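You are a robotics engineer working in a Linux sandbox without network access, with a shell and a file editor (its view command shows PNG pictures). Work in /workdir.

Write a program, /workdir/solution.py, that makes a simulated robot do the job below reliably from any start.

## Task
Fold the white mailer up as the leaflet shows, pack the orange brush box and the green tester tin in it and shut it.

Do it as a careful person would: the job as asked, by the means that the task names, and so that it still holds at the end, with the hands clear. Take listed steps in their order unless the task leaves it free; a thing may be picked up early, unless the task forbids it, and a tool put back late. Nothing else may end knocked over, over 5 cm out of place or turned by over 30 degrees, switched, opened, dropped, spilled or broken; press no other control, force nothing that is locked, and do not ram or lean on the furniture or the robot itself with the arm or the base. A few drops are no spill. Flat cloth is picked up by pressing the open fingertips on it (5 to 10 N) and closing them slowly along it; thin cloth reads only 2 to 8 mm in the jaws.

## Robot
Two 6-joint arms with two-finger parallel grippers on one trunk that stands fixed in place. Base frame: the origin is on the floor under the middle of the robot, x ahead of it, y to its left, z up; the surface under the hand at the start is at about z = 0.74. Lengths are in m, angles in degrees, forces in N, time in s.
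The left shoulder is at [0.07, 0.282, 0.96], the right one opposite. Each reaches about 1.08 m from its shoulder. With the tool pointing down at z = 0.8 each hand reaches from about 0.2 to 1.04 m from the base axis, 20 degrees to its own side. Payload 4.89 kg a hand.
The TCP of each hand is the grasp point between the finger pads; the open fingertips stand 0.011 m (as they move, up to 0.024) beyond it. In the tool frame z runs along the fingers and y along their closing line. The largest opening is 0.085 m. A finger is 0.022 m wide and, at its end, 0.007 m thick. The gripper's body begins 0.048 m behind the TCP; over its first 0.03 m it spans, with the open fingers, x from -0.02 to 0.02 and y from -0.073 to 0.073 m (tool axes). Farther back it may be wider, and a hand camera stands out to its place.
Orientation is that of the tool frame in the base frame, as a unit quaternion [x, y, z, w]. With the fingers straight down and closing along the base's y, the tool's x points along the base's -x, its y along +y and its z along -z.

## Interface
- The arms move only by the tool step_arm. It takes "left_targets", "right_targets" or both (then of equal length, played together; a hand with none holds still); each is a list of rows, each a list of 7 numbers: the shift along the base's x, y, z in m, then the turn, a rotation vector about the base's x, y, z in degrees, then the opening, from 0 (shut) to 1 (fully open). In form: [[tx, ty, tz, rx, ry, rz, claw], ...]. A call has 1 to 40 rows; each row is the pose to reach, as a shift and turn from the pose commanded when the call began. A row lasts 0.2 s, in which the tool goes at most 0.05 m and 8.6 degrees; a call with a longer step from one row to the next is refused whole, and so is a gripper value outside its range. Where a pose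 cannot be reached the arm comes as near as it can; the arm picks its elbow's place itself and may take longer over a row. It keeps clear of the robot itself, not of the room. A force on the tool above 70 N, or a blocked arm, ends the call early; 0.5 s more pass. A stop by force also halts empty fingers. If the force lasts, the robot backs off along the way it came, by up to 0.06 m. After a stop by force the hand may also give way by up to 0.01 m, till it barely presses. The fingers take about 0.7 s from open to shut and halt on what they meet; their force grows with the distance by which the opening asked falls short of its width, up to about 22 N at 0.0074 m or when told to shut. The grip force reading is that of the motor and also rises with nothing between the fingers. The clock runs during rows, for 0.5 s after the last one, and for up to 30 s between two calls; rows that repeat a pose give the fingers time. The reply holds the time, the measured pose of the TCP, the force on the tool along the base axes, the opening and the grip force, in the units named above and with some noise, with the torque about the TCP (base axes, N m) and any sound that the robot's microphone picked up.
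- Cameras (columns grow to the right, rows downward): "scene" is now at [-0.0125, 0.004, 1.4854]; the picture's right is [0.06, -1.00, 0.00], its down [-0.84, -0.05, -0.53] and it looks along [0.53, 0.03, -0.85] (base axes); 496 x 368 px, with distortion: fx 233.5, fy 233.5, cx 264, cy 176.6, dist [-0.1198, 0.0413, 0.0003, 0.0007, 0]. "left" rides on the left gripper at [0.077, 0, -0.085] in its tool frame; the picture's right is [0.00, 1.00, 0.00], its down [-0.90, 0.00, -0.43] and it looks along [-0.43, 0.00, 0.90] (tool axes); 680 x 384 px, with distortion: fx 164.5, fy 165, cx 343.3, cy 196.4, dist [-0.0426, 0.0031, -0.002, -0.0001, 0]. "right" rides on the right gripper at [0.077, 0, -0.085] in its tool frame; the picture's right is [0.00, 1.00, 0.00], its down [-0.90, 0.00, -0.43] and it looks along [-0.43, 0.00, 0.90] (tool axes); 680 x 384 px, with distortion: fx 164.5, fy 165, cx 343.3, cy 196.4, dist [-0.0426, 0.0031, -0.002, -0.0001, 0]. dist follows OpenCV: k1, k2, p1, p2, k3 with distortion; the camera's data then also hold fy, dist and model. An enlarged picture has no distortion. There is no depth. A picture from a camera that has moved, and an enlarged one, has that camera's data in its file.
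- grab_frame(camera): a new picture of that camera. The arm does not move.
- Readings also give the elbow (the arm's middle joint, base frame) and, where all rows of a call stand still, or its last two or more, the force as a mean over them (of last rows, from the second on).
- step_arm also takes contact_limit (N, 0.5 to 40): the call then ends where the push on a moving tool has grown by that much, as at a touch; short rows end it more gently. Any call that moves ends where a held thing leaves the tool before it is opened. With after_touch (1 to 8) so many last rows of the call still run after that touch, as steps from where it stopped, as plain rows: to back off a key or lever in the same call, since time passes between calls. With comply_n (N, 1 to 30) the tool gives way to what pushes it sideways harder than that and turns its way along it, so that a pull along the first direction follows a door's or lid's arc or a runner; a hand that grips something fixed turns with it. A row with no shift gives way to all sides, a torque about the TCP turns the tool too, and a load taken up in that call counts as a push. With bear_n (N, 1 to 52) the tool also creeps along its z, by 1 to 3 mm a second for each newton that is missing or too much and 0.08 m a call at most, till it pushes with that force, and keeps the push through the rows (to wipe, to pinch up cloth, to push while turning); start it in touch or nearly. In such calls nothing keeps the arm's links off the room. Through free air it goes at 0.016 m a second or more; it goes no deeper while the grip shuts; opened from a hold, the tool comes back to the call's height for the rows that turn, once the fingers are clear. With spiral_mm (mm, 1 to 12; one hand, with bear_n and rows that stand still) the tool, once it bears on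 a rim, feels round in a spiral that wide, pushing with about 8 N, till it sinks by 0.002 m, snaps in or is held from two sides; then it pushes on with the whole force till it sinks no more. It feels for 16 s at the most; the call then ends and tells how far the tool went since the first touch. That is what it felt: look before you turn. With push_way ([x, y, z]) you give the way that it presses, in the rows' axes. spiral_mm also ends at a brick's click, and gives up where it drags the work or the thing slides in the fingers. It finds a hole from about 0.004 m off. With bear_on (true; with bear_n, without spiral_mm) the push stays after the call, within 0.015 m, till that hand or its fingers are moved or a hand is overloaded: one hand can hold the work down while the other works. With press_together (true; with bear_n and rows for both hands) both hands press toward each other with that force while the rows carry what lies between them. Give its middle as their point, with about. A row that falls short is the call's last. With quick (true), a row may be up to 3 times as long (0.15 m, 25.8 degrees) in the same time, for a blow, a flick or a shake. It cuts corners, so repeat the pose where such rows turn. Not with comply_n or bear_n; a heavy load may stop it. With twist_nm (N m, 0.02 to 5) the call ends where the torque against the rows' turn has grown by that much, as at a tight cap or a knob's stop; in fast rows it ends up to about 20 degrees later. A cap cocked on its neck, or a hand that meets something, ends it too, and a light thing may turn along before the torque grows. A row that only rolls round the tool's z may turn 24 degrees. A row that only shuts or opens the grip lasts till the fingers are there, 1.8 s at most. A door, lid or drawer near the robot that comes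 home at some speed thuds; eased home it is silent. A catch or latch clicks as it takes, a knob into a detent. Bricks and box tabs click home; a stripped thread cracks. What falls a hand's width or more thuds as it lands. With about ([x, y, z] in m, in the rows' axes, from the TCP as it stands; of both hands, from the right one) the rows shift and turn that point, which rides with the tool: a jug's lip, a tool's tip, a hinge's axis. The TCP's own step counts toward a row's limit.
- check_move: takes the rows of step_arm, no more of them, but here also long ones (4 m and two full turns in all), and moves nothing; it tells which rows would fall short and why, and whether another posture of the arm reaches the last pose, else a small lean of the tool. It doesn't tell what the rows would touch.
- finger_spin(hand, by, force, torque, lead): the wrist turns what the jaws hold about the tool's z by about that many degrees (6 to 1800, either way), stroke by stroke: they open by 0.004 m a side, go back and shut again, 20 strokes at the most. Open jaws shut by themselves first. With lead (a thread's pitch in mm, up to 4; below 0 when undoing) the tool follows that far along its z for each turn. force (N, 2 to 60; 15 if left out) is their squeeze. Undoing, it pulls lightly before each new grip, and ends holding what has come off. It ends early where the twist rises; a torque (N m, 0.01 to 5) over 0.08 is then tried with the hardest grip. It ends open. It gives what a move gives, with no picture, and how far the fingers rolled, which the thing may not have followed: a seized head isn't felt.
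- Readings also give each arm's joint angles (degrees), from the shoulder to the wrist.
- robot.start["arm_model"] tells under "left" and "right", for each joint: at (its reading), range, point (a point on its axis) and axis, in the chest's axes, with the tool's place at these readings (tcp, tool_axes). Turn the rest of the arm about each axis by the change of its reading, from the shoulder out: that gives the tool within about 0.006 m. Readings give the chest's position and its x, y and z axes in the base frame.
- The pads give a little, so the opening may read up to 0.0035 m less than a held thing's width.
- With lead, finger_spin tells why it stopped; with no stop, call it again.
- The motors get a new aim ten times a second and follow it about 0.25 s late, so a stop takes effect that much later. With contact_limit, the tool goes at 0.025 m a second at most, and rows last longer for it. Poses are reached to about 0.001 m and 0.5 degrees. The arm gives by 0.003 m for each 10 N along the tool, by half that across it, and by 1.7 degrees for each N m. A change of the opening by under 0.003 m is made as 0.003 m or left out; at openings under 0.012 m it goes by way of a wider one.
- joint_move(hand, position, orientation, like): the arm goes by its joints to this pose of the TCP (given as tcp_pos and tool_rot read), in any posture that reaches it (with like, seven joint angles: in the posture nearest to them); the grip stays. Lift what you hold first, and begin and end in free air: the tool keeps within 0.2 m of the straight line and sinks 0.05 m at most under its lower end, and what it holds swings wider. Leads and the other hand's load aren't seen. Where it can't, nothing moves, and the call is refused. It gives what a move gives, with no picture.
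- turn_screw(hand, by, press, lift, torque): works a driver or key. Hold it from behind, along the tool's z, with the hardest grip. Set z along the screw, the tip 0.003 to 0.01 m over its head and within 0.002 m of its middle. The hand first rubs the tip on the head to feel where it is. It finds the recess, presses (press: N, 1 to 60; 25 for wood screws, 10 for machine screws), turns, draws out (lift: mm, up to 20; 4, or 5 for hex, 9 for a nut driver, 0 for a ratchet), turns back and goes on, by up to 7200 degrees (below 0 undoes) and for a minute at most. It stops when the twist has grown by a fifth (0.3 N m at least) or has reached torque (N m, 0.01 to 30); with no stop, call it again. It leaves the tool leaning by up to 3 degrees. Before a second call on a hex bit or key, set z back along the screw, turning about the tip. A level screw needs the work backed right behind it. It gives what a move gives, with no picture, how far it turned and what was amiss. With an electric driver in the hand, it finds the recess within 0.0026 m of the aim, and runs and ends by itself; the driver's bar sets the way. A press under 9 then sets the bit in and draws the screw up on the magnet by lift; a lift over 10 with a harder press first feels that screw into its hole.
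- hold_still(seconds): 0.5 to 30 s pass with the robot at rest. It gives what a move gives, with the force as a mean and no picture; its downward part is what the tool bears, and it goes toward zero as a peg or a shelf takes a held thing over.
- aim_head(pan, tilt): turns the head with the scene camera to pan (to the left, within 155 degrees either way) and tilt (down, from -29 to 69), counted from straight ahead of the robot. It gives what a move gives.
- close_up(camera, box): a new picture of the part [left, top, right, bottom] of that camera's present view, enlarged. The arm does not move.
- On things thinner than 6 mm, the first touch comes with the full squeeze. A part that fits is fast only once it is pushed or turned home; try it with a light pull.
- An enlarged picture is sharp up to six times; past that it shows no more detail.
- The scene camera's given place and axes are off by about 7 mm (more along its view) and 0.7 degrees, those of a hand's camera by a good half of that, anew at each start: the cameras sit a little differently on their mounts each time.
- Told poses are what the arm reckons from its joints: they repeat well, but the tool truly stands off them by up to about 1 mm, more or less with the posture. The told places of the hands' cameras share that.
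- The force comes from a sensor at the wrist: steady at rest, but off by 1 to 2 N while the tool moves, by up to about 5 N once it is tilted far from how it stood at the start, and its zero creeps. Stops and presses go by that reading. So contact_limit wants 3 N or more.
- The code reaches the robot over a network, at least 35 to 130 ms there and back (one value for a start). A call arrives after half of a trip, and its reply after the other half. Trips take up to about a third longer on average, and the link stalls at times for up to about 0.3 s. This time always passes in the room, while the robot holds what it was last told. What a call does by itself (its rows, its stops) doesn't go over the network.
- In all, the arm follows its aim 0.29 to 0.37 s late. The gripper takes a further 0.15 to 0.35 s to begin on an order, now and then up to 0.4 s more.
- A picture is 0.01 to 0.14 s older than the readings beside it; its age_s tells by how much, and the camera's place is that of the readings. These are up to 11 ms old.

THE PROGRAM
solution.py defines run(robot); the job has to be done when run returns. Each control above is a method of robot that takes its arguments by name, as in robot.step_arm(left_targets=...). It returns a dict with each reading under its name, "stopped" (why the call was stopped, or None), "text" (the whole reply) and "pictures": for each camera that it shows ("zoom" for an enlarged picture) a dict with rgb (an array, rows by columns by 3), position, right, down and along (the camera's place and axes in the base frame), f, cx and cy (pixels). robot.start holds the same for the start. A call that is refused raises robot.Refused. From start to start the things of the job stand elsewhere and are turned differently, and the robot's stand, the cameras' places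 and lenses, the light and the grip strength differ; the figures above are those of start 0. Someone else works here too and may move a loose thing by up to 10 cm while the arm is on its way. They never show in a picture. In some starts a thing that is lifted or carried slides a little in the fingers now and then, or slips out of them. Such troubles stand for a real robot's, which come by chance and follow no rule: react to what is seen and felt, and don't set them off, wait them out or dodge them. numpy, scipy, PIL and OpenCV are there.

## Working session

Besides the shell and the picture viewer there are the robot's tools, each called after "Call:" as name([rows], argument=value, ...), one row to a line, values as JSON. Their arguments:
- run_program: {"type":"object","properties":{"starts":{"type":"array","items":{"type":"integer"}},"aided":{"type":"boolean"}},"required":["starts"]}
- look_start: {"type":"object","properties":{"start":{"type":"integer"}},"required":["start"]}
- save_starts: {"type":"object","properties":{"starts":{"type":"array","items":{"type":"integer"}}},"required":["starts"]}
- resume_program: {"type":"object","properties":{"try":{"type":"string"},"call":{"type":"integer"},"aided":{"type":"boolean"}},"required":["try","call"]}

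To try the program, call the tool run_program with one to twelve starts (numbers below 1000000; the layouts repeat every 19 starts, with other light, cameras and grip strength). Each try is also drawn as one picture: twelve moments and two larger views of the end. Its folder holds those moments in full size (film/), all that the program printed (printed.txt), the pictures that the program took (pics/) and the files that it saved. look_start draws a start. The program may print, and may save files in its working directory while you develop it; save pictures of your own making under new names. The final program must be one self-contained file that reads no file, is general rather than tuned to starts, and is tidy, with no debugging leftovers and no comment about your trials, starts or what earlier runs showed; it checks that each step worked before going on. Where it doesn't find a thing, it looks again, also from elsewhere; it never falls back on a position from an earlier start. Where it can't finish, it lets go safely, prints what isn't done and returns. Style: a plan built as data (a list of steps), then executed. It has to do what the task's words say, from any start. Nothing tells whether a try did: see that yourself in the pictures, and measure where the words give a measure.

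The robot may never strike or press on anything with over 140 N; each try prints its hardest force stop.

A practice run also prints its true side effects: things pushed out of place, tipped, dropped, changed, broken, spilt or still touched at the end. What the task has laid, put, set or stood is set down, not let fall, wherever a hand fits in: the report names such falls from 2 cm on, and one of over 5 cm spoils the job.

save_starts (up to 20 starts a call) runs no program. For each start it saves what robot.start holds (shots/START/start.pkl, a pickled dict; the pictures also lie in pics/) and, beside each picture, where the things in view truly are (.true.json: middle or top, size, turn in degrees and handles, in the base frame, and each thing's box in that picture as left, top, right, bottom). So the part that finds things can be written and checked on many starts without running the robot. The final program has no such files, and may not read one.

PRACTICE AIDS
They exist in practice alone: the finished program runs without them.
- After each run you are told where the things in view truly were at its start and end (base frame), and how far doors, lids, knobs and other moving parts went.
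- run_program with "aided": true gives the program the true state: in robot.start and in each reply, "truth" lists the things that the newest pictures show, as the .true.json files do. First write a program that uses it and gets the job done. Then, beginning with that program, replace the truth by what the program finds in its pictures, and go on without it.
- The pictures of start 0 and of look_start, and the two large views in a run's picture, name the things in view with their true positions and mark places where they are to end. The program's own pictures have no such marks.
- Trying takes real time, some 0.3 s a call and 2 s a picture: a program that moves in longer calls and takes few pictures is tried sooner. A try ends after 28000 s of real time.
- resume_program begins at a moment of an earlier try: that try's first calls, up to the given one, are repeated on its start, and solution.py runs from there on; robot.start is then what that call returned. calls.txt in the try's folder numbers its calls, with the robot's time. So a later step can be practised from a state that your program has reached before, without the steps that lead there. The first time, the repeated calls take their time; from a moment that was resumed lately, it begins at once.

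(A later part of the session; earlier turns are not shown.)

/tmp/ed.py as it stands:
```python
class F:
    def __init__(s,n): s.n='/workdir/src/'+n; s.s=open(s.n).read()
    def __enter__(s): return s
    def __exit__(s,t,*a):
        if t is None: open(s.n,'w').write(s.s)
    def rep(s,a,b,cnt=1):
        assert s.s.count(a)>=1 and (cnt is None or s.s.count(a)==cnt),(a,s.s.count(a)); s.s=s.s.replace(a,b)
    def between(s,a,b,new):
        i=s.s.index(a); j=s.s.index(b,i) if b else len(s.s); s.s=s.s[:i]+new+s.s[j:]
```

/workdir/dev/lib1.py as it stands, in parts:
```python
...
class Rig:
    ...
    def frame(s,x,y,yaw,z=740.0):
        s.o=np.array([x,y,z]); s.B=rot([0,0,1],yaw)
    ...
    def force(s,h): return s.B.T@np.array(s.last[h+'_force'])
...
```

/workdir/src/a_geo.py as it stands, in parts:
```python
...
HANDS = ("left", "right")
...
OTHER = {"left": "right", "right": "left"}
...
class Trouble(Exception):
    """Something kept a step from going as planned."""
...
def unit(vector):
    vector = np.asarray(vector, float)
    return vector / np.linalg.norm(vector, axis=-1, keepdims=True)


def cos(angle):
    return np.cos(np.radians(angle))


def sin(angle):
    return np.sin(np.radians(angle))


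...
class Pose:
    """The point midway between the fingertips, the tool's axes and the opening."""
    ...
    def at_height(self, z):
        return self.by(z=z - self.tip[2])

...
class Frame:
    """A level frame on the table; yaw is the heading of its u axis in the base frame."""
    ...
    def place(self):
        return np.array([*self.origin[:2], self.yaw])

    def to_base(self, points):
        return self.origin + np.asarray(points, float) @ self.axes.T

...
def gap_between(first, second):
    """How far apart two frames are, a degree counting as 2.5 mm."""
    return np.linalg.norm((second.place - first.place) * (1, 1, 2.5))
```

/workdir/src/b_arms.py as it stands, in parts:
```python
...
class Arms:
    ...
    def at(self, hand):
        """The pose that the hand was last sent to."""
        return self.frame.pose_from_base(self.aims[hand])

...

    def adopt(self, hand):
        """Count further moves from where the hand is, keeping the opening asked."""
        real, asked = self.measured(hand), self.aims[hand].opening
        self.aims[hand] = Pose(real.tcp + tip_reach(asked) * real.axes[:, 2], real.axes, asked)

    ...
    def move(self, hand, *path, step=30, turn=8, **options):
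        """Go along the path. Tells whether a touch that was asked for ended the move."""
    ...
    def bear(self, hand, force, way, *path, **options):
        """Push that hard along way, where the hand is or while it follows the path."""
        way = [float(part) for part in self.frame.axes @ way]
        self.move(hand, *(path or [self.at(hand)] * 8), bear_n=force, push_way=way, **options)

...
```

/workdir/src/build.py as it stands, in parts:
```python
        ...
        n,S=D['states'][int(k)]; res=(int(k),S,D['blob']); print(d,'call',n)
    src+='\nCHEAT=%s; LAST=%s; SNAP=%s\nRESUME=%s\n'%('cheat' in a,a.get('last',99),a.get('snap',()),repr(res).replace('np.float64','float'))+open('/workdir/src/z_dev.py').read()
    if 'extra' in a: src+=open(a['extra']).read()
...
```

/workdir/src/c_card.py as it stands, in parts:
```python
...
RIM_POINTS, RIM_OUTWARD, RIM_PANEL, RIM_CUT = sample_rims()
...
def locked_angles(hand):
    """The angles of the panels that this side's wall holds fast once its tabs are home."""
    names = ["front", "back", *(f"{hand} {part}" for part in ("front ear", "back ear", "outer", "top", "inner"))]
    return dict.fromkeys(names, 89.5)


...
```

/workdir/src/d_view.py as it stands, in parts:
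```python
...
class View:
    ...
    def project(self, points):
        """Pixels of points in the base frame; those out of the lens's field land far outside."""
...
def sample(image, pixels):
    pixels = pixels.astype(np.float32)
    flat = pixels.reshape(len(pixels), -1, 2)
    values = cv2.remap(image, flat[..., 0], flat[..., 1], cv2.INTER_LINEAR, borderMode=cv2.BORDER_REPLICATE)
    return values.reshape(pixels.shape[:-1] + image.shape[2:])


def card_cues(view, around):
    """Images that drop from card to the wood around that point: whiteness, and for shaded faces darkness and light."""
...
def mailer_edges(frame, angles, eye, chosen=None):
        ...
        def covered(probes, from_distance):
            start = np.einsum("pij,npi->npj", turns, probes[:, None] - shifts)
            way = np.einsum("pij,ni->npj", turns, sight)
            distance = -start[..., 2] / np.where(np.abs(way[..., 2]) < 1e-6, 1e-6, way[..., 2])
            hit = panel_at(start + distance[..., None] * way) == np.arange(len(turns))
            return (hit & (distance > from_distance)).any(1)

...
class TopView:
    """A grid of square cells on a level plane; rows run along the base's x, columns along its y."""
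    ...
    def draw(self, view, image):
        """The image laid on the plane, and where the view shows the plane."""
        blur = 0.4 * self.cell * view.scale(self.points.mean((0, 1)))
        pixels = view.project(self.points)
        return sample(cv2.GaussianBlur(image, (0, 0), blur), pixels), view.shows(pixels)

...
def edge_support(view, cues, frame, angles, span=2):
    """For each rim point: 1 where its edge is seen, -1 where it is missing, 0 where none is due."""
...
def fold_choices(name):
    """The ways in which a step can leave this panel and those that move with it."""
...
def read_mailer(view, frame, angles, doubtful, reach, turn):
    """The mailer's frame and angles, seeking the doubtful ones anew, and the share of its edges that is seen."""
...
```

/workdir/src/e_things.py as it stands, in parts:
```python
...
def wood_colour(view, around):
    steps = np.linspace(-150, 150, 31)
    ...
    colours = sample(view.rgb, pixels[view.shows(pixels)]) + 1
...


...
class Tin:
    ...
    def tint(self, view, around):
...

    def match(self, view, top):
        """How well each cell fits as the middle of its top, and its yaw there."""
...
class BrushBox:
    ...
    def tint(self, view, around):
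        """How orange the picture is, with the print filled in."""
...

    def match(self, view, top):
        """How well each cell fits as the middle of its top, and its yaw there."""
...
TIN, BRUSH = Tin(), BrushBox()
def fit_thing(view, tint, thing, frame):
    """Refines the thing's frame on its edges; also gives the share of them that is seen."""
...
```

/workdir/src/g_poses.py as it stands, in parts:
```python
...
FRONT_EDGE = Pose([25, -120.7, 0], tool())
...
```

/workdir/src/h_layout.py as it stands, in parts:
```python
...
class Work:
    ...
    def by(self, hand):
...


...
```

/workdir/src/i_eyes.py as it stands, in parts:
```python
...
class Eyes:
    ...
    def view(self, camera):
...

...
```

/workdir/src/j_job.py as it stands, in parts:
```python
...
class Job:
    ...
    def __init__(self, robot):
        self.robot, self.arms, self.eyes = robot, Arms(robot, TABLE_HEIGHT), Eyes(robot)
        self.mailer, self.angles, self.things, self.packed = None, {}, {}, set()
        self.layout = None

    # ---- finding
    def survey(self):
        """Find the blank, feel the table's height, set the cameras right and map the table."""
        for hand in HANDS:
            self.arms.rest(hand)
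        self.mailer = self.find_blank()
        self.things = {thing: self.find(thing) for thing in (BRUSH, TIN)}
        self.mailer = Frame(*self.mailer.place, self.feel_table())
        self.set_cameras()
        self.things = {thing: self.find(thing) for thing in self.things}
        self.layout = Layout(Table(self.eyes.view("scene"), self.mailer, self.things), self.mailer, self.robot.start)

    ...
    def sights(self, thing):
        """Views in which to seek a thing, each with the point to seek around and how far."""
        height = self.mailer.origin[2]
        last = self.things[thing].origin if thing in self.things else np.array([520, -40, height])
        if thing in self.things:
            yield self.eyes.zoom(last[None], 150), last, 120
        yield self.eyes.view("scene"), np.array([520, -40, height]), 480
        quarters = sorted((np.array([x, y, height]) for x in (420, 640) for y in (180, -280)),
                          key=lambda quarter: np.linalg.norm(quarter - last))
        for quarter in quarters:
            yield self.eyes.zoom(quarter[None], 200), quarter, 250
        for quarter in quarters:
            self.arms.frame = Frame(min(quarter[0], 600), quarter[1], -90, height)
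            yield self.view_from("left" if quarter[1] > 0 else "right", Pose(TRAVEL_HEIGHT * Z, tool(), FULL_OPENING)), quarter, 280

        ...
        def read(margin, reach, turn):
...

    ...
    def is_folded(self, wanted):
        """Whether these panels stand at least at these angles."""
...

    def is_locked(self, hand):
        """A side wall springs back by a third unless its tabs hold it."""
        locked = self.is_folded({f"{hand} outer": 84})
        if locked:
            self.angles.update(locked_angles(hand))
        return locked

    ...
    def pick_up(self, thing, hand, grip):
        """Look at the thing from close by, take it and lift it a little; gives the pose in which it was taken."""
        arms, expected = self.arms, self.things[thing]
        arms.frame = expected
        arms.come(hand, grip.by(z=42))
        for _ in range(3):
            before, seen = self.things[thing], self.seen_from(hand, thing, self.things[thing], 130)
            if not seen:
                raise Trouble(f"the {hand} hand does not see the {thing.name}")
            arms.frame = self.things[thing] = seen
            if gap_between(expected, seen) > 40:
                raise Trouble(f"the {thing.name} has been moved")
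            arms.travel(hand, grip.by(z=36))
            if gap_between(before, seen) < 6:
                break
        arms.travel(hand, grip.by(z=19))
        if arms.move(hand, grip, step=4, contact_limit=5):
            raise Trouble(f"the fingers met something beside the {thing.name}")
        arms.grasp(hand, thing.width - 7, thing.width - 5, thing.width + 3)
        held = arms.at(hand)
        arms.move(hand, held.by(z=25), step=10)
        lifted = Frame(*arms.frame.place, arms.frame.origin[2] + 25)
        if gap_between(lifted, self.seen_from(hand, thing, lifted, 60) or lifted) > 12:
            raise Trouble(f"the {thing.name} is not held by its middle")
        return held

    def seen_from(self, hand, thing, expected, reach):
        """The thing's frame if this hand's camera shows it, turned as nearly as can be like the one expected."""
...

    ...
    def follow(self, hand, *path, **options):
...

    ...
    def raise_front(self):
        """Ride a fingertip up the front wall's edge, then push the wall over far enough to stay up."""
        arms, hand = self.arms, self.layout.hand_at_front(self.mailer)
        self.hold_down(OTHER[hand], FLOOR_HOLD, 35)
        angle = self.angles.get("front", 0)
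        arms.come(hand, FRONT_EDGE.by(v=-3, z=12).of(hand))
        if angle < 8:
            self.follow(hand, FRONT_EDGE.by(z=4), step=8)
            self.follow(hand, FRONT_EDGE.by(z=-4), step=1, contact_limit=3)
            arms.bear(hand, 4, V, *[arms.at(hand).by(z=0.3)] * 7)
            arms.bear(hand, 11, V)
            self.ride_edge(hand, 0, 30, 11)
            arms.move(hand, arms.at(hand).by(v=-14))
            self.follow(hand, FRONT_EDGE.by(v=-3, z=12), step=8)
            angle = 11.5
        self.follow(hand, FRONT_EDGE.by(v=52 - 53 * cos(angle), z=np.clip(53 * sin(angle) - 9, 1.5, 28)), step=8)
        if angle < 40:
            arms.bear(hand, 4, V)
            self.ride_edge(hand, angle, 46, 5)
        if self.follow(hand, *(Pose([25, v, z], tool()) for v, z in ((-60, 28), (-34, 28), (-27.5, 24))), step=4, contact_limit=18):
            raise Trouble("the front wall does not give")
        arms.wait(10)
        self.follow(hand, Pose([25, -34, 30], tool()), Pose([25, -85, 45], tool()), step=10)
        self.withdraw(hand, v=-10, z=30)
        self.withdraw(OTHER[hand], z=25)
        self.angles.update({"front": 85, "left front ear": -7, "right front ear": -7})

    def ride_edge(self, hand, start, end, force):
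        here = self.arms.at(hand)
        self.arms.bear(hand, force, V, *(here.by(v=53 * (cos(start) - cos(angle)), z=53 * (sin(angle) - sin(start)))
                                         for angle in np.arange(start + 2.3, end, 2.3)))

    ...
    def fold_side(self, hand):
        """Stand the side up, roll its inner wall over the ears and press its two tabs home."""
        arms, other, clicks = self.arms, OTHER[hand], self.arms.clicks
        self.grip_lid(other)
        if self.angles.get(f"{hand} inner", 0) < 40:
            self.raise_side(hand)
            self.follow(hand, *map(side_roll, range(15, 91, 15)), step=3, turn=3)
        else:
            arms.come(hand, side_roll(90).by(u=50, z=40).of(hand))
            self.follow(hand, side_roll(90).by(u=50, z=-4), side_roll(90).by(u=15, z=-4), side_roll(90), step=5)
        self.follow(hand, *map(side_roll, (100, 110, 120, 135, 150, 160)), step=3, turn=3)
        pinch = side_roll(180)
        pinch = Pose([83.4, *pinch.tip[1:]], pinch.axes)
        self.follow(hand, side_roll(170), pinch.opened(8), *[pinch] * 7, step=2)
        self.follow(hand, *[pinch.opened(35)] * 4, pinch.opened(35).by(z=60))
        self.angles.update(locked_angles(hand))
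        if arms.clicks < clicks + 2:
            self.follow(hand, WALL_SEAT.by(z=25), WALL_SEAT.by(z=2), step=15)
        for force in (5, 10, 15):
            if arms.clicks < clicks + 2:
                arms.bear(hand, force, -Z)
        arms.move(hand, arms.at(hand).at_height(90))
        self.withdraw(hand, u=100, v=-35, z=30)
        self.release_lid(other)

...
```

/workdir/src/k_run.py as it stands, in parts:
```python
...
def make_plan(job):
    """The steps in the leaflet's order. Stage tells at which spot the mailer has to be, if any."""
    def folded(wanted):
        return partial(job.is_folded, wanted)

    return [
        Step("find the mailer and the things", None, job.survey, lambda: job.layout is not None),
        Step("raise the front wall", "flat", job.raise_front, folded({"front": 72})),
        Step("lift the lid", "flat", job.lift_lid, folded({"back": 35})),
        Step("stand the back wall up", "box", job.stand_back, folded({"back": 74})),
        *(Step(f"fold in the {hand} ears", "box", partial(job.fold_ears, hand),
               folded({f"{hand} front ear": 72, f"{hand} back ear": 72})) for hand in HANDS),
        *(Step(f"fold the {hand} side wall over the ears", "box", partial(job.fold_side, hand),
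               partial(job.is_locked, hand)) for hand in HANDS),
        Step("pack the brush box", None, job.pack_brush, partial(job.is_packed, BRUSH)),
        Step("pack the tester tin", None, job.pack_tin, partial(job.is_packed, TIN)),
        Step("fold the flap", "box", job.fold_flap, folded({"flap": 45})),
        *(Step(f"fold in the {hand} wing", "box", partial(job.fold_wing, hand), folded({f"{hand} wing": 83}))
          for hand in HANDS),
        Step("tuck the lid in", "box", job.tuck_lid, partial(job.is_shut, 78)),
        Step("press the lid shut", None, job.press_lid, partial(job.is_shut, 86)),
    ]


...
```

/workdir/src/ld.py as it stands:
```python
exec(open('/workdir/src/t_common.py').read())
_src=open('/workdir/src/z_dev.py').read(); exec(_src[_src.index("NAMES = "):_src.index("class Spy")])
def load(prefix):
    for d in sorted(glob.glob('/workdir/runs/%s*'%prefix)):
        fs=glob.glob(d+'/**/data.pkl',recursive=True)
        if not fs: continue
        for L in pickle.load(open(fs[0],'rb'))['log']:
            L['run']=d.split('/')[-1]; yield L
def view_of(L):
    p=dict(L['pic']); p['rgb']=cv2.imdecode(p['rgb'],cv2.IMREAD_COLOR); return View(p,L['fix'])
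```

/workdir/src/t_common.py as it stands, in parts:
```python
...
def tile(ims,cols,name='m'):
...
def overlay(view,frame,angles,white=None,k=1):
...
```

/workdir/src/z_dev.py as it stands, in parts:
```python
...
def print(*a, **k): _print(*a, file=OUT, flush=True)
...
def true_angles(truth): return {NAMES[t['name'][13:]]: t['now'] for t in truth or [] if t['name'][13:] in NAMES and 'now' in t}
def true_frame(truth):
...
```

```bash
cd /workdir/src; ./show.sh 061
```

```text
== 061_start21 15 ok; F12@232; clicks 4; lid 90 flap 89 real 2193  #449 1122s
   find7 green find [-14.4 -13.3   0.5   0. ]
   raise the front wall: the front wall does not give
   (was front 14/None) look93 [ 0.6 -1.   0. ] moved 1  | front 89/None
   !230 STOP stopped in row 19 (left hand): the held thing left the tool; the comma ['fold_side', 'spy_follow', 'follow', 'move']
   !309 STOP stopped in row 8 (left hand): the held thing left the tool; the comman ['act', 'pack_tin', 'put_in', 'move']
   pack the tester tin: the left hand has lost what it held
   find316 green is_packed ('NONE', [0.487, 0.245, 0.748])
   packed False [-233.8  110.8   -0.1] yaw -1
   (was flap 42/None) look369 [ 0.1 -0.7  0.2] moved 1  | flap 42/None
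   (was flap 42/None) look385 [ 0.2 -0.6 -0. ] moved 0  | flap 65/None
== 061_start22 15 ok; F8@94; clicks 4; lid 90 flap 89 real 2118  #408 1068s
   (was front 2/None) look102 [ 0.4  0.1 -0.2] moved 2  | front 90/None
   find317 green seen_from ('NONE', [0.591, -0.048, 0.774])
== 061_start24 15 ok; F10@271; clicks 4; lid 91 flap 88 real 2064  #423 1054s
   (was front 4/4.5) look102 [ 0.7 -0.5  0.2] moved 1  | front 90/87.5
   !241 STOP stopped in row 19 (left hand): the held thing left the tool; the comma ['fold_side', 'spy_follow', 'follow', 'move']
   find285 orang seen_from [ 11.8 -37.2   0.    2.2]
   pack the brush box: the orange brush box has been moved
   find294 orang is_packed ('NONE', [0.555, -0.141, 0.748])
   packed False [352.4  77.4  -0.1] yaw 77
== 061_start25 15 ok; F11@227; clicks 4; lid 90 flap 90 real 1924  #396 982s
== 061_start26 15 ok; F11@262; clicks 4; lid 90 flap 89 real 2245  #429 1096s
   find45 green seen_from [28.4 28.2 -1.5  0. ]
   raise the front wall: the green tester tin is not held by its middle
   find62 green seen_from ('NONE', [0.553, 0.178, 0.775])
   (was front 0/None) look92 [ 1.2  0.1 -0. ] moved 2  | front 3/None
   (was front 3/None) look119 [ 0.9 -0.2 -0.2] moved 2  | front 89/None
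   !260 STOP stopped in row 19 (left hand): the held thing left the tool; the comma ['fold_side', 'spy_follow', 'follow', 'move']
   find338 green seen_from ('NONE', [0.623, -0.184, 0.775])
== 061_start28 1 ok; F2@95; clicks 0; flap -0 lid -0 real 314  #102 178s
   find6 orang find [-13.5 -18.6   0.    0.6]
   find7 green find [-22.  -24.4   0.5   0. ]
   find45 green seen_from [20.6  4.2 -0.5  0. ]
   raise the front wall: the green tester tin is not held by its middle
   find62 green seen_from [18.6  5.   0.5  0. ]
   raise the front wall: the green tester tin is not held by its middle
   (was front 0/0.0) look68 [-0.4 -0.1 -0.1] moved 0  | front 0/0.0
   find79 green seen_from [20.5  3.7 -0.5  0. ]
   raise the front wall: the green tester tin is not held by its middle
   (was front 0/0.0) look85 [-0.4 -0.2 -0.1] moved 0  | front 0/0.0
   find96 green seen_from [18.3  3.  -0.5  0. ]
   raise the front wall: the green tester tin is not held by its middle
   (was front 0/0.0) look102 [-0.4 -0.1 -0.1] moved 0  | front 0/0.0
   1 #102 178s raise the front wall FAILED F2@95
== 061_start31 10 ok; F10@227; clicks 4; lid 0 flap 60 real 1857  #377 924s
   find6 orang find [-5.3 12.1  0.   1.5]
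   find7 green find [-15.8   9.1  -1.5   0. ]
   (was flap 42/None) look345 [ 0.4  1.1 -0.2] moved 0  | flap 42/None
   (was flap 42/None) look361 [0.3 0.7 0.1] moved 1  | flap 42/None
   (was flap 42/None) look377 [0.  0.4 0.3] moved 1  | flap 42/None
   10 #377 924s fold the flap FAILED F5@369 flap 60
== 061_start32 10 ok; F11@231; clicks 4; lid 0 flap 59 real 1931  #382 928s
   raise the front wall: the front wall does not give
   (was front 12/None) look93 [ 0.4  0.8 -0.2] moved 1  | front 90/None
   (was flap 42/None) look350 [1.  0.1 0.2] moved 0  | flap 42/None
   (was flap 42/None) look366 [0.4 0.5 0.4] moved 1  | flap 42/None
   (was flap 42/None) look382 [0.9 0.2 0.4] moved 1  | flap 42/None
   10 #382 928s fold the flap FAILED F5@326 flap 59
== 061_start33 15 ok; F8@267; clicks 4; lid 91 flap 88 real 2037  #406 1039s
   find7 green find [-15.   -2.1  -1.5   0. ]
   raise the front wall: the orange brush box has been moved
   raise the front wall: the front wall does not give
   (was front 0/None) look96 [ 0.  -0.1 -0.3] moved 9  | front 16/None
   (was front 16/None) look116 [ 0.   0.1 -0.2] moved 1  | front 89/None
== 061_start34 7 ok; F9@237; clicks 4; lid -0 flap 0 real 1913  #374 892s
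   !67 STOP stopped in row 4 (left hand): the force on the tool passed its limit a ['raise_front', 'spy_follow', 'follow', 'move']
   raise the front wall: the right hand was stopped: stopped in row 4 (left hand): the force on the tool passed its limit at 70 N (the readings are from 
   (was front 12/None) look92 [ 0.7  0.5 -0.1] moved 1  | front 90/None
   find172 green find ('NONE', [0.729, 0.304, 0.748])
   find173 green find [-484.8 -679.6    0.7    0. ]
   find196 green find ('NONE', [0.729, 0.304, 0.748])
   find197 green find [-485.2 -678.8    0.7    0. ]
   find220 green find ('NONE', [0.729, 0.304, 0.748])
   find221 green find [-484.4 -679.4    0.7    0. ]
   !235 STOP stopped in row 19 (left hand): the held thing left the tool; the comma ['fold_side', 'spy_follow', 'follow', 'move']
   find252 green find ('NONE', [0.729, 0.304, 0.748])
   find253 green find [-484.8 -679.     0.7    0. ]
   find281 green find ('NONE', [0.729, 0.304, 0.748])
   find282 green find [-484.  -680.1    0.7    0. ]
   (was Router 80/None) look310 [ 0.1 -1.3  0.5] moved 1  | Router 80/None
   find313 green find ('NONE', [0.729, 0.304, 0.748])
   find314 green find [-486.4 -679.5    0.7    0. ]
   (was Router 80/None) look342 [-0.4 -1.3  0.4] moved 1  | Router 80/None
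   find345 green find ('NONE', [0.729, 0.304, 0.748])
   find346 green find [-485.4 -680.7    0.7    0. ]
   (was Router 80/None) look374 [-0.5 -1.3 -0. ] moved 1  | Router 80/None
   7 #374 892s fold the right side wall FAILED F7@268 back 90
== 061_start35 15 ok; F10@290; clicks 4; lid 90 flap 89 real 2015  #429 1054s
   find6 orang find ('NONE', [0.584, -0.397, 0.748])
   find7 orang find ('NONE', [0.584, -0.397, 0.748])
   find8 orang find ('NONE', [0.584, -0.397, 0.748])
   (was front 2/None) look105 [0.2 0.7 0.2] moved 2  | front 86/None
   !119 left hand out of reach, approached as far as the arm can: row 5 (row 5: the arm would meet
== 061_start37 15 ok; F11@283; clicks 4; lid 91 flap 89 real 2146  #422 1111s
   !57 left hand out of reach, approached as far as the arm can: row 20 (row 20: the arm would me
   !73 left hand out of reach, approached as far as the arm can: row 4 (row 4: the arm would meet
   !88 left hand out of reach, approached as far as the arm can: row 20 (row 20: the arm would me
   !104 left hand out of reach, approached as far as the arm can: row 4 (row 4: the arm would meet
   (was front 2/None) look110 [0.3 1.1 0.1] moved 2  | front 87/86.6
   !117 right hand out of reach, approached as far as the arm can: row 2 (row 2: the arm would mee
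```

```bash
cd /workdir/runs; for r in 061_start25 061_start22 061_start21; do echo $r; grep -n -E "raise_front|ride_edge" $r/trace.txt | grep -v -E "travel|rest|withdraw|hold_down" | cut -d: -f2- | head -24 | sed 's/  */ /g; s/raise_front/rf/; s/bear:[0-9]*//' | cut -c1-110 | awk 'NR<=10 || (NR>=14 && NR<=20)'; done; grep -c "front [0-9]\{1,2\}/" 058*/log.txt | tr '\n' ' '; grep -h "| front" 058*/log.txt 057*/log.txt | grep -o "| front.*" | tr '\n' ' '
```

```text
061_start25
57 103 r 2 [ 25. -120. 4.3] 0.0 F [-0. -0.1 0.9] o [ 0.1 -3.5 35.3] rf:1551
58 106 r 8 [ 25.2 -120.8 -0.7] 0.0 F [0.5 0.8 0.5] o [-0.1 -3.7 35.1] STOP rf:1552
59 108 r 7 [ 25.4 -118.5 -0.6] 0.0 F [-0.3 -2.1 0.4] o [-0.1 -3.2 34.9] rf:1553 
60 110 r 8 [ 25.2 -117.5 -0.6] 0.0 F [ 1.7 -10.9 2.2] o [-0.5 -2.3 34.4] rf:1554 
61 113 r 13 [ 25. -108.2 25.9] 0.0 F [0.1 0.4 0.5] o [-0.4 -1.7 34.2] ride_edge:1573 
62 114 r 1 [ 25.2 -121.6 25.9] 0.0 F [0.1 1.2 0.3] o [-0.8 -1.6 34.6] rf:1556
63 115 r 2 [ 25.4 -123.4 11.9] 0.0 F [0.4 0.4 0.4] o [-0.5 -1.7 34.3] rf:1557
64 116 r 2 [ 25.4 -120.7 1. ] 0.0 F [0.4 1.4 0.5] o [-0.4 -1.9 34.5] rf:1559
65 119 r 8 [ 24.9 -116.7 1.3] 0.0 F [-0.7 -4.3 1. ] o [-0.8 -1.6 34.4] rf:1561 
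66 122 r 15 [ 25.4 -106.9 28.6] 0.0 F [ 1.4 -3.5 -0.5] o [-1.1 -1.3 34.4] ride_edge:1573 
061_start22
57 107 r 2 [ 24.4 -121.1 3.8] 0.0 F [-0.7 -0.2 -0.1] o [ 0.1 -4.9 35.1] rf:1551
58 109 r 8 [ 24.5 -121. 0.3] 0.0 F [-0. -0.1 -0.1] o [-0. -4.4 34.6] STOP rf:1552
59 111 r 7 [ 24.6 -118.1 0.7] 0.0 F [-0.5 -2.7 -0.3] o [-0.1 -4.5 34.5] rf:1553 
60 114 r 8 [ 24.8 -117.8 0.8] 0.0 F [ 1.9 -9.6 1.9] o [-0.1 -3.6 34.1] rf:1554 
61 117 r 13 [ 24.6 -104.5 27.2] 0.0 F [-0.2 -0.1 -0.7] o [-0. -3.3 34.4] ride_edge:1573 
62 118 r 1 [ 24.3 -118.1 26.9] 0.0 F [-0.8 -0.2 -0.5] o [-0.2 -3.2 34.1] rf:1556
63 119 r 3 [ 25.4 -123.9 12. ] 0.0 F [-0.6 -0.5 -0.7] o [ 0.1 -3.3 34.3] rf:1557
64 120 r 2 [ 25.3 -120.7 1.4] 0.0 F [-0.1 0.3 0.5] o [-0.1 -3.4 34.3] rf:1559
65 123 r 8 [ 24.9 -117.2 1.5] 0.0 F [ 0.4 -4.6 0.4] o [-0. -2.8 33.8] rf:1561 
66 127 r 15 [ 24.8 -101.1 29. ] 0.0 F [-1.1 -0. -0.1] o [-0. -3.1 34.3] ride_edge:1573 
85 180 r 8 [ 24.8 -120.6 0.3] 0.0 F [-0.5 -0.5 -0.3] o [ 1. -5.3 35.2] STOP rf:1552
86 182 r 7 [ 24.6 -117.8 0.6] 0.0 F [-0.3 -4.2 0.3] o [ 0.9 -5.2 35. ] rf:1553 
87 184 r 8 [ 24.8 -117.2 0.3] 0.0 F [ 0.9 -10.5 2. ] o [-1. -3.9 35. ] rf:1554 
88 187 r 13 [ 25.1 -109.6 26.6] 0.0 F [ 0.1 -7.4 1.1] o [-0.7 -2.8 34.5] ride_edge:1573 
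89 188 r 1 [ 25.2 -121. 26.9] 0.0 F [-0.4 -0. 0.1] o [-0.6 -2.8 35.1] rf:1556
90 190 r 2 [ 24.8 -121.4 12.9] 0.0 F [-0.8 -0.3 0. ] o [-0.9 -2.7 34.7] rf:1557
91 191 r 2 [ 24.8 -117.8 1.8] 0.0 F [ 0. -0.9 -0.4] o [-0.6 -2.7 34.9] rf:1559
061_start21
57 105 l 2 [ -24.9 -120.9 4. ] 0.0 F [-0.1 -0.7 0.1] o [ 4.7 -3.4 35.5] rf:1551
58 107 l 8 [ -25. -120.6 -0.2] 0.0 F [ 0.2 -0. 0. ] o [ 4.7 -3.2 35.6] STOP rf:1552
59 109 l 7 [ -24.8 -118.6 0.1] 0.0 F [ 1.4 -3.9 0.6] o [ 4.2 -2.8 35.1] rf:1553 
60 112 l 8 [ -25.3 -118.1 0.1] 0.0 F [ -1.9 -10.7 2.6] o [ 4.6 -2.7 35.2] rf:1554 
61 115 l 13 [ -25. -107.8 26. ] 0.0 F [-0.2 -0.3 -0.2] o [ 4.3 -2.1 35. ] ride_edge:1573 
62 116 l 1 [ -25.2 -122.1 26.1] 0.0 F [-0.1 -0. -0.1] o [ 4.3 -2.5 35.4] rf:1556
63 117 l 2 [ -25.3 -123.8 12.6] 0.0 F [ 0.1 -0.2 0.3] o [ 3.6 -2.6 34.5] rf:1557
64 118 l 2 [ -24.6 -120.9 2. ] 0.0 F [0.3 0.1 0.3] o [ 3.8 -2.3 35. ] rf:1559
65 120 l 8 [ -24.8 -118. 1.3] 0.0 F [ 1.4 -4.1 0.1] o [ 4. -1.9 34.9] rf:1561 
66 124 l 15 [ -25. -109.6 28.4] 0.0 F [ 0.1 -3.5 -0.9] o [ 3.5 -1.3 34.9] ride_edge:1573 
84 166 l 13 [ -24.9 -106.3 27.5] 0.0 F [ 1.1 -2.8 -0.6] o [ 1.8 -4.7 35.5] ride_edge:1573 
85 171 l 21 [-25.1 -29.1 24.8] 0.0 F [-0.3 -7.3 4.3] o [ 1.5 -3.9 35.5] rf:1563
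87 184 l 7 [-25.2 -84. 44.6] 0.0 F [ 0.3 0.3 -0.1] o [ 1.4 -2.7 35. ] rf:1566
058_start10/log.txt:1 058_start12/log.txt:1 058_start14/log.txt:1 058_start15/log.txt:1 058_start16/log.txt:1 058_start17/log.txt:1 058_start18/log.txt:2 058_start3/log.txt:2 058_start4/log.txt:8 058_start5/log.txt:1 058_start8/log.txt:1 058_start9/log.txt:1 | front 86/85.7 | front 86/None | front 87/87.1 | front 86/None | front 86/None | front 86/None | front 4/4.4 | front 87/87.1 | front 13/None | front 87/None | front 62/None | front 60/None | front 60/None | front 60/None | front 87/86.9 | front 87/None | front 88/87.2 | front 86/None | front 87/None | front 86/86.3 
```

```bash
cd /workdir/runs; ls 058_start9; f=$(ls 058_start9/*.py 2>/dev/null | head -1); echo $f; [ -n "$f" ] && (grep -A30 "def raise_front" $f | diff - <(grep -A30 "def raise_front" ../solution.py) | cut -c1-170; grep -E "^FLOOR_HOLD|^FRONT_EDGE" $f); for d in 061_*; do echo -n "${d:9} "; grep -E "ride_edge|raise_front:(1552|1554)" $d/trace.txt | sed 's/[][]/ /g' | awk '{ if ($0~/1552/) printf "| %s z%s ", $3,$7; else if ($0~/1554/) printf "(%s %s) ", $6,$7; else printf "F%s ", $11 }'; echo; done; cat ../src/x1.py
```

```text
calls.txt
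data.pkl
film
film.png
log.txt
pics
printed.txt
solution.py
058_start9/solution.py
3,5c3
<         arms, cost = self.arms, partial(self.layout.grip_cost, self.mailer)
<         hand = min(HANDS, key=lambda hand: cost(hand, FRONT_EDGE.of(hand)) + cost(OTHER[hand], FLOOR_HOLD.of(OTHER[hand]))
<                    + SIDE[hand] * (self.mailer.axes @ FRONT_EDGE.tip)[1])
---
>         arms, hand = self.arms, self.layout.hand_at_front(self.mailer)
22c20,21
<         self.follow(hand, *(Pose([25, v, z], tool()) for v, z in ((-60, 28), (-34, 28), (-27.5, 24))), step=4)
---
>         if self.follow(hand, *(Pose([25, v, z], tool()) for v, z in ((-60, 28), (-34, 28), (-27.5, 24))), step=4, contact_limit=18):
>             raise Trouble("the front wall does not give")
31a31
>                                          for angle in np.arange(start + 2.3, end, 2.3)))
FLOOR_HOLD = on_card(5, 28, rot(Z, 60) @ tool(35, 0, 0), 50)
FRONT_EDGE = Pose([25, -120.7, 0], tool())
21 | l z-0.2 (-118.1 0.1) F-0.3 F-3.5 F-2.8 
22 | r z0.3 (-117.8 0.8) F-0.1 F-0. | r z0.3 (-117.2 0.3) F-7.4 F-3. 
24 | l z-0. (-118. 0.2) F-0.3 F0.6 | l z0.1 (-118.3 -0.2) F-6.2 F-1.8 
25 | r z-0.7 (-117.5 -0.6) F0.4 F-3.5 
26 | r z-0.5 (-118.2 -0.2) F-1.7 F-1.4 | r z-0.7 (-118.1 -0.4) F-5.6 F-4.7 
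28 
31 | r z0.1 (-117.5 0.1) F-0.3 F-4.6 
32 | r z0.2 (-117.9 -0.1) F-0.1 F-3.7 F-3.1 
33 | r z-0.1 (-117.1 0.1) F-0.8 F-3.3 F-2.6 
34 | r z-0.5 (-117.6 -0.2) F-0.8 F-3.2 F-2.9 
35 | l z-0.6 (-118.2 -0.1) F0. F-0.1 | l z-0.6 (-117.9 -0.5) F-6.3 F-2.3 
37 | l z-0.3 (-117.4 0.4) F-0.6 F-0.5 | l z-0.2 (-117. -0.3) F-6.6 F-2.9 
def run(robot):
    spy,job,_=setup(robot); a=job.arms; job.look()
    def snap(t):
        job.eyes.zoom(job.mailer.to_base([[-60,170,30]]),130); T={t['name']:t for t in spy.truth}
        print(t,[(n[13:],job.mailer.from_base(np.array(T[n]['centre'])*1000)) for n in ('white mailer tuck flap','white mailer left lid wing','white mailer left inner wall') if n in T],a.felt('left').tip)
    grip = job.grip_front("right")
    a.come("left", LID_WEDGE.by(u=95, v=10, z=50).of("left"))
    job.follow("right", grip.turned(V, 14, 197 * U), step=4, turn=2); snap('tilt')
    job.follow("left", LID_WEDGE.by(u=80, v=8), LID_WEDGE, step=10); snap('in')
    job.follow("right", grip, step=4, turn=2); snap('down')
    job.release_front('right'); snap('free')
```

```bash
cd /workdir/src; cat > /tmp/e3.py <<'EOF'
exec(open('/tmp/ed.py').read())
with F('b_arms.py') as f:
    f.rep('''    def adopt(self, hand):''','''    def force(self, hand):
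        return self.reading[hand + "_force"] @ self.frame.axes

    def adopt(self, hand):''')
with F('j_job.py') as f:
    f.between('        if angle < 8:\n','        if self.follow(hand, *(Pose([25, v, z]','''        if angle < 10:
            if not any(self.loosen_front(hand) for _ in range(4)):
                raise Trouble("the front wall slips off the finger")
            angle = 11.5
        self.follow(hand, FRONT_EDGE.by(v=52 - 53 * cos(angle), z=np.clip(53 * sin(angle) - 9, 1.5, 30)), step=8)
        if angle < 48:
            arms.bear(hand, 4, V)
            self.ride_edge(hand, angle, 62, 5)
''')
    f.rep("for v, z in ((-60, 28), (-34, 28), (-27.5, 24))","for v, z in ((-75, 36), (-60, 28), (-34, 28), (-27.5, 24))")
    f.rep('''    def ride_edge(self''','''    def loosen_front(self, hand):
        """Bend the flat front wall up a little by its edge; tells whether the edge stayed on the finger."""
        arms = self.arms
        self.follow(hand, FRONT_EDGE.by(z=4), step=8)
        idle = arms.force(hand)
        self.follow(hand, FRONT_EDGE.by(z=-4), step=1, contact_limit=3)
        arms.bear(hand, 4, V, *[arms.at(hand).by(z=0.3)] * 7)
        arms.bear(hand, 11, V)
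        self.ride_edge(hand, 0, 30, 11)
        stayed = (idle - arms.force(hand)) @ V > 3
        self.follow(hand, FRONT_EDGE.by(v=-3, z=27), FRONT_EDGE.by(v=-3, z=12), step=10)
        return stayed

    def ride_edge(self''')
    f.rep('''        if gap_between(lifted, self.seen_from(hand, thing, lifted, 60) or lifted) > 12:''','''        if thing is BRUSH and gap_between(lifted, self.seen_from(hand, thing, lifted, 60) or lifted) > 12:''')
EOF
python3 /tmp/e3.py; cat > t26.py <<'EOF'
import sys
exec(open('ld.py').read())
ims=[]
for a in sys.argv[1:]:
    r,n,name=a.split(':'); L=[l for l in load(r) if l['run']==r and l['n']==int(n)][0]; v=view_of(L); F=Frame(*L['mailer']); w=card_cues(v,F.origin)
    G,A,seen=read_mailer(v,F,L['angles'],(name,),60,15)
    print(a,A[name],[(list(c.values())[0],round(edge_support(v,w,G,{**A,**c},3).sum())) for c in fold_choices(name) if (name=='flap' and c[name]>30) or (name!='flap' and min(c.values())>=75 and list(c.values())[1]==90)])
    c=G.to_base([[-100,53,110],[100,53,110],[-100,20,195],[100,60,195]] if name=='flap' else [[-100,-60,0],[110,-60,0],[-100,60,60],[110,60,60]])
    p=v.project(c); x0,y0=np.maximum(p.min(0)-8,0).astype(int); x1,y1=(p.max(0)+8).astype(int); k=420/(x1-x0)
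    raw=cv2.resize(v.rgb,None,fx=k,fy=k,interpolation=cv2.INTER_CUBIC).clip(0,255).astype(np.uint8)
    ims+=[i[int(y0*k):int(y1*k),int(x0*k):int(x1*k)] for i in (raw,overlay(v,G,A,w,k),overlay(v,G,{**A,**({'flap':60} if name=='flap' else locked_angles(name.split()[0]))},w,k))]
tile(ims,3)
EOF
python3 t26.py 061_start31:345:flap "061_start34:310:right outer" | sed 's/np.float64//g'
```

```text
061_start31:345:flap 42.5 [((32.5), 180), ((35.0), 182), ((37.5), 186), ((40.0), 209), ((42.5), 233), ((45.0), 211), ((47.5), 228), ((50.0), 193), ((52.5), 186), ((55.0), 185), ((57.5), 186), ((60.0), 192), ((62.5), 232), ((65.0), 232), ((67.5), 214), ((70.0), 213), ((72.5), 175), ((75.0), 170)]
061_start34:310:right outer 80.0 [(75, 150), (80, 190), (85, 174), (90, 172)]
```

View /workdir/pics/m.png

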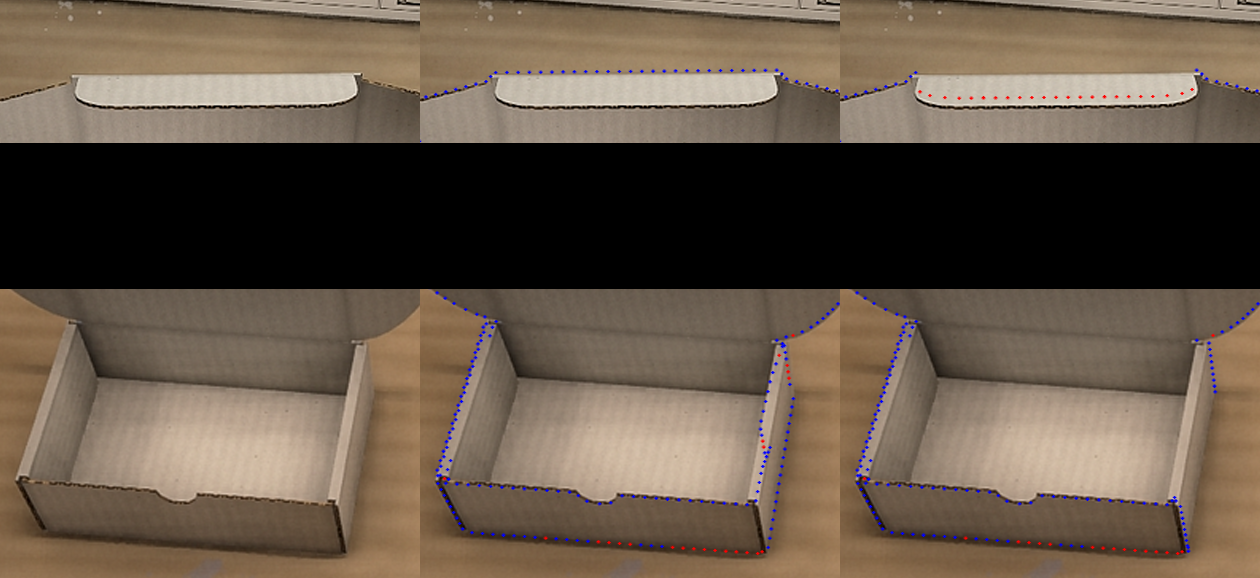

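```bash
cd /workdir/src; cat > /tmp/e4.py <<'EOF'
exec(open('/tmp/ed.py').read())
with F('d_view.py') as f:
    f.rep('''            return (hit & (distance > from_distance)).any(1)''','''            return (hit & (distance > from_distance) & (RIM_PANEL[:, None] != np.arange(len(turns)))).any(1)''')
with F('j_job.py') as f:
    f.rep('''        """A side wall springs back by a third unless its tabs hold it."""
        locked = self.is_folded({f"{hand} outer": 84})''','''        """A side wall springs back by a third unless its two tabs, which click home, hold it."""
        locked = self.is_folded({f"{hand} outer": 74 if self.tabs_home[hand] >= 2 else 86})''')
    f.rep('''        self.layout = None
''','''        self.layout, self.tabs_home = None, dict.fromkeys(HANDS, 0)
''')
    f.rep("arms, other, clicks = self.arms, OTHER[hand], self.arms.clicks\n","arms, other, clicks = self.arms, OTHER[hand], self.arms.clicks\n")
    f.rep('''        arms.move(hand, arms.at(hand).at_height(90))
''','''        self.tabs_home[hand] = arms.clicks - clicks
        arms.move(hand, arms.at(hand).at_height(90))
''')
EOF
python3 /tmp/e4.py; cat > t27.py <<'EOF'
# offline re-read of the fold checks
import sys
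exec(open('ld.py').read())
from multiprocessing import Pool
cv2.setNumThreads(1)
D={'raise the front':('front',),'lift the lid':('back',),'stand the back':('back',),'fold the flap':('flap',),'tuck the':('lid',),'press the':('lid',)}
for h in HANDS: D.update({f'fold in the {h} ears':(f'{h} front ear',f'{h} back ear'),f'fold the {h} side':(f'{h} outer',),f'fold in the {h} wing':(f'{h} wing',)})
Ls=[]
for p in sys.argv[2:]:
    A=list(load(p))
    for i,L in enumerate(A):
        nxt=A[i+1] if i+1<len(A) and A[i+1]['run']==L['run'] else None
        k=[k for k in D if L['tag'].startswith(k)]
        if L['who'][2]=='look' and k and nxt and nxt['tag']!=L['tag'] or (k and L['who'][2]=='look' and k[0] in('tuck the','press the') and nxt and nxt['camera']=='right'):
            L['d']=D[k[0]]; L['later']={}
            for M in A[i:i+4][::-1]:
                if M['run']==L['run']: L['later'].update(true_angles(M['truth']))
            Ls.append(L)
Ls=[L for L in Ls if any(w in L['tag'] for w in sys.argv[1].split(','))]
def f(L):
    v=view_of(L); F=true_frame(L['truth']); G,A,seen=read_mailer(v,Frame(*L['mailer']),L['angles'],L['d'],60,15)
    return L['tag'][:22],L['run'][9:],[(round(A[n]),L['later'].get(n)) for n in L['d']],np.abs(G.place-F.place).max() if F else 0,seen
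R=Pool(2).map(f,Ls)
for tag in dict.fromkeys(r[0] for r in R):
    q=[r for r in R if r[0]==tag]; print(tag,'err %.1f seen %.2f'%(max(r[3] for r in q),min(r[4] for r in q)),' '.join('%d%s'%(a,'' if b is None else '/%.0f'%b) for r in q for a,b in r[2]))
EOF
time python3 t27.py e 060 061
```

```text
raise the front wall err 1.4 seen 0.85 89 89 89 90 90/88 89 89 89 87 89 89 86 87/87
lift the lid err 2.6 seen 0.88 52 52 52 51 51 52 51 52 52 52 52 51 52
stand the back wall up err 1.9 seen 0.95 84 83 84 84 84 84 84 84 83 84 83 84 84
fold in the left ears err 1.8 seen 0.96 88 85 91 100 86/88 84 85/88 87/87 89/89 86/85 92 98 87/89 86/85 85 102 87 85 91/90 84/83 86/89 86/85 88/87 102/87 90/88 86/85
fold in the right ears err 1.7 seen 0.95 86 83 86/88 84 89 82 92 89 89 85 85 84 84 96 88 84 87 84 93/88 84 93 84 88 81 96 81
fold the left side wal err 1.8 seen 0.91 89 89 89/90 90/90 90/90 89 89/90 89 89 89/90 90/90 89/90 89/90
fold the right side wa err 1.7 seen 0.88 89/90 90/90 89/90 90 89 90/90 90 90/90 89/90 90/90 89 90
fold the flap err 1.7 seen 0.85 59/59 61/60 65/60 65/59 64/59 63/58 64/59 64/60 45/59 63/59
fold in the left wing err 1.7 seen 0.93 90/90 91/90 96/94 93/92 90/90 92/91 102/90 105/94 94/93
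fold in the right wing err 1.8 seen 0.90 105/91 89/89 89/89 90/90 89/91 95 98/91 105/88 102
tuck the lid in err 2.2 seen 0.90 90/88 92/87 92/87 93/89 91/87 92/88 92/87 93/88 93/88
press the lid shut err 2.1 seen 0.90 91/91 96/90 101/90 106/91 100/90 100/90 103/91 95/90 100/91
real	5m23.479s
user	10m32.452s
sys	0m0.527s
```

```bash
cd /workdir/src; sed -i 's/folded({"flap": 45})/folded({"flap": 38})/' k_run.py; cat > t28.py <<'EOF'
import sys
exec(open('ld.py').read())
A={(L['run'][4:],L['n']):L for p in ('061_start34','061_start35') for L in load(p)}
ims=[]
for k in (('start34',172),('start34',173),('start35',7)):
    L=A[k]; v=view_of(L); ims.append(cv2.resize(v.rgb.astype(np.uint8),(420,312)))
v=view_of(A['start34',173]); top=TopView(np.array([520,-40,757.]),560,2); s,_=TIN.match(v,top)
for r,c in sorted(np.argwhere((s==ndimage.maximum_filter(s,21))&(s>.05)),key=lambda p:-s[tuple(p)])[:4]:
    F=Frame(*top.points[r,c,:2],-90,740); print(F.place,'%.2f'%s[r,c],'%.2f'%fit_thing(v,TIN.tint(v,F.origin),TIN,F)[1])
tile(ims,3)
EOF
python3 t28.py
```

```text
[ 246. -372.  -90.] 1.03 0.69
[ 320. -408.  -90.] 0.41 0.36
[ 320. -342.  -90.] 0.32 0.09
```

View /workdir/pics/m.png

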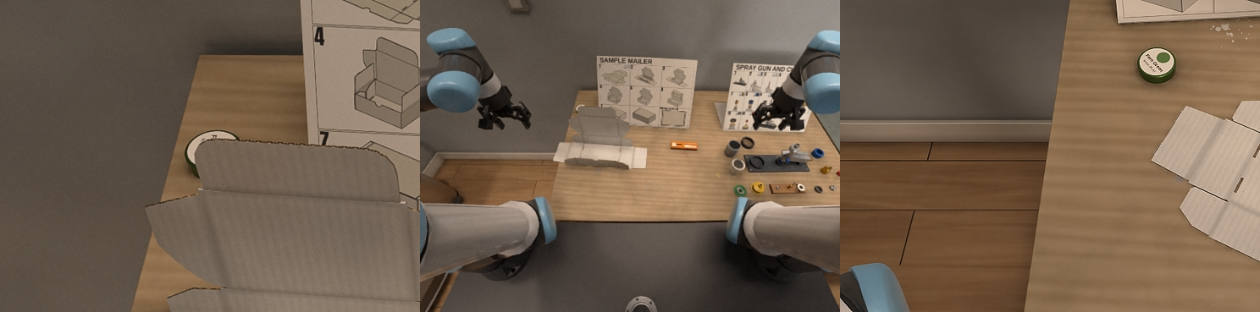

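```bash
cd /workdir/src; cat > /tmp/e5.py <<'EOF'
exec(open('/tmp/ed.py').read())
with F('e_things.py') as f:
    f.between('''    def match(self, view, top):
        """How well each cell fits as the middle of its top, and its yaw there."""
        around = top''','''        white, shown = top.draw''','''    @staticmethod
    def greenness(colours, wood):
        red, green, blue = np.moveaxis(colours + 4, -1, 0)
        return np.clip((green / red * wood[0] / wood[1] - 1.15) / 0.15, 0, 1) * np.clip((green / blue - 1.1) / 0.15, 0, 1)

    def colour_share(self, view, frame):
        """How much of the side that faces the eye is green."""
        outward = self.outline / 27
        side = frame.origin + self.outline[outward[:, :2] @ unit((view.eye - frame.origin)[:2]) > 0.3]
        pixels = view.project(side[:, None] + np.linspace(2, self.height, 6)[:, None] * Z)
        return self.greenness(sample(view.rgb, pixels), wood_colour(view, frame.origin)).max(1).mean()

    def match(self, view, top):
        """How well each cell fits as the middle of its top, and its yaw there."""
        around = top.points.mean((0, 1))
        green = self.greenness(top.draw(view, view.rgb)[0], wood_colour(view, around))
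''')
EOF
python3 /tmp/e5.py; cat > t29.py <<'EOF'
import sys
exec(open('ld.py').read())
from multiprocessing import Pool
cv2.setNumThreads(1)
Ls=[]
for p in ('058','060','061'):
    known={}
    for L in load(p):
        if L['n']<8: known={}
        known.update({t['name']:np.array(t['centre'])*1000 for t in L['truth'] or []}); L['all']=dict(known)
        if L['who'][1] in('sights','seen_from','view_from','set_cameras','survey') or L['who'][2] in ('sights',): Ls.append(L)
rng=np.random.default_rng(0); Ls=[L for L in Ls if L['n']>25 and rng.random()<float(sys.argv[1])]
def f(L):
    v=view_of(L); out=[]; T={t['name']:np.array(t['centre'])*1000 for t in L['truth'] or []}
    kind=L['camera'][0].replace('l','h').replace('r','h')+('w' if L['camera']=='scene' and v.focus[0]<300 else '')
    for thing in (TIN,BRUSH):
        if thing.name in T and T[thing.name][2]>756: continue
        top=TopView(np.array([520,-80,740.+thing.height]),500,2); s,y=thing.match(v,top)
        for r,c in sorted(np.argwhere((s==ndimage.maximum_filter(s,21))&(s>.15)),key=lambda p:-s[tuple(p)])[:3]:
            F=Frame(*top.points[r,c,:2],y[r,c],740); F,seen=fit_thing(v,thing.tint(v,F.origin),thing,F)
            if seen<=.55: continue
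            d=np.linalg.norm((T.get(thing.name,L['all'].get(thing.name,np.zeros(3)))-F.origin)[:2])
            out.append((thing.name[:5],kind,d,s[r,c],seen,thing.colour_share(v,F) if thing is TIN else 0,L['run'][4:],L['n'],F.place.round()))
    return out
R=sum(Pool(2).map(f,Ls),[]); pickle.dump(R,open('/tmp/R.pkl','wb')); print(len(Ls))
for t in ('green','orang'):
  for k in ('sw','s','h'):
    for nm,sel in (('true',lambda d:d<8),('false',lambda d:d>=8)):
        q=np.array([r[3:6] for r in R if r[:2]==(t,k) and sel(r[2])])
        if len(q): print(t,k,nm,len(q),'min',q.min(0),'p10',np.percentile(q,10,0),'max',q.max(0))
for r in sorted([r for r in R if r[2]>=8],key=lambda r:-r[3]*r[4])[:8]: print(r[:2],np.round(r[2:6],2),*r[6:])
EOF
time timeout 560 python3 t29.py 0.3
```

```text
Traceback (most recent call last):
  File "/workdir/src/t29.py", line 10, in <module>
    known.update({t['name']:np.array(t['centre'])*1000 for t in L['truth'] or []}); L['all']=dict(known)
                                     ~^^^^^^^^^^
KeyError: 'centre'

real	0m0.415s
user	0m0.547s
sys	0m0.051s
```

```bash
cd /workdir/src; sed -i "s/for t in L\['truth'\] or \[\]}/for t in L['truth'] or [] if 'centre' in t}/g" t29.py; time timeout 570 python3 t29.py 0.3
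```

```text
multiprocessing.pool.RemoteTraceback: 
"""
Traceback (most recent call last):
  File "/workdir/src/t29.py", line 18, in f
    top=TopView(np.array([520,-80,740.+thing.height]),500,2); s,y=thing.match(v,top)
                                                                  ~~~~~~~~~~~^^^^^^^
  File "<string>", line 45, in match
  File "<string>", line 7, in wood_colour
  File "<string>", line 39, in sample
ValueError: cannot reshape array of size 0 into shape (0,newaxis,2)
"""

The above exception was the direct cause of the following exception:

Traceback (most recent call last):
  File "/workdir/src/t29.py", line 25, in <module>
    R=sum(Pool(2).map(f,Ls),[]); pickle.dump(R,open('/tmp/R.pkl','wb')); print(len(Ls))
          ~~~~~~~~~~~^^^^^^
ValueError: cannot reshape array of size 0 into shape (0,newaxis,2)

real	2m17.052s
user	3m53.608s
sys	0m3.102s
```

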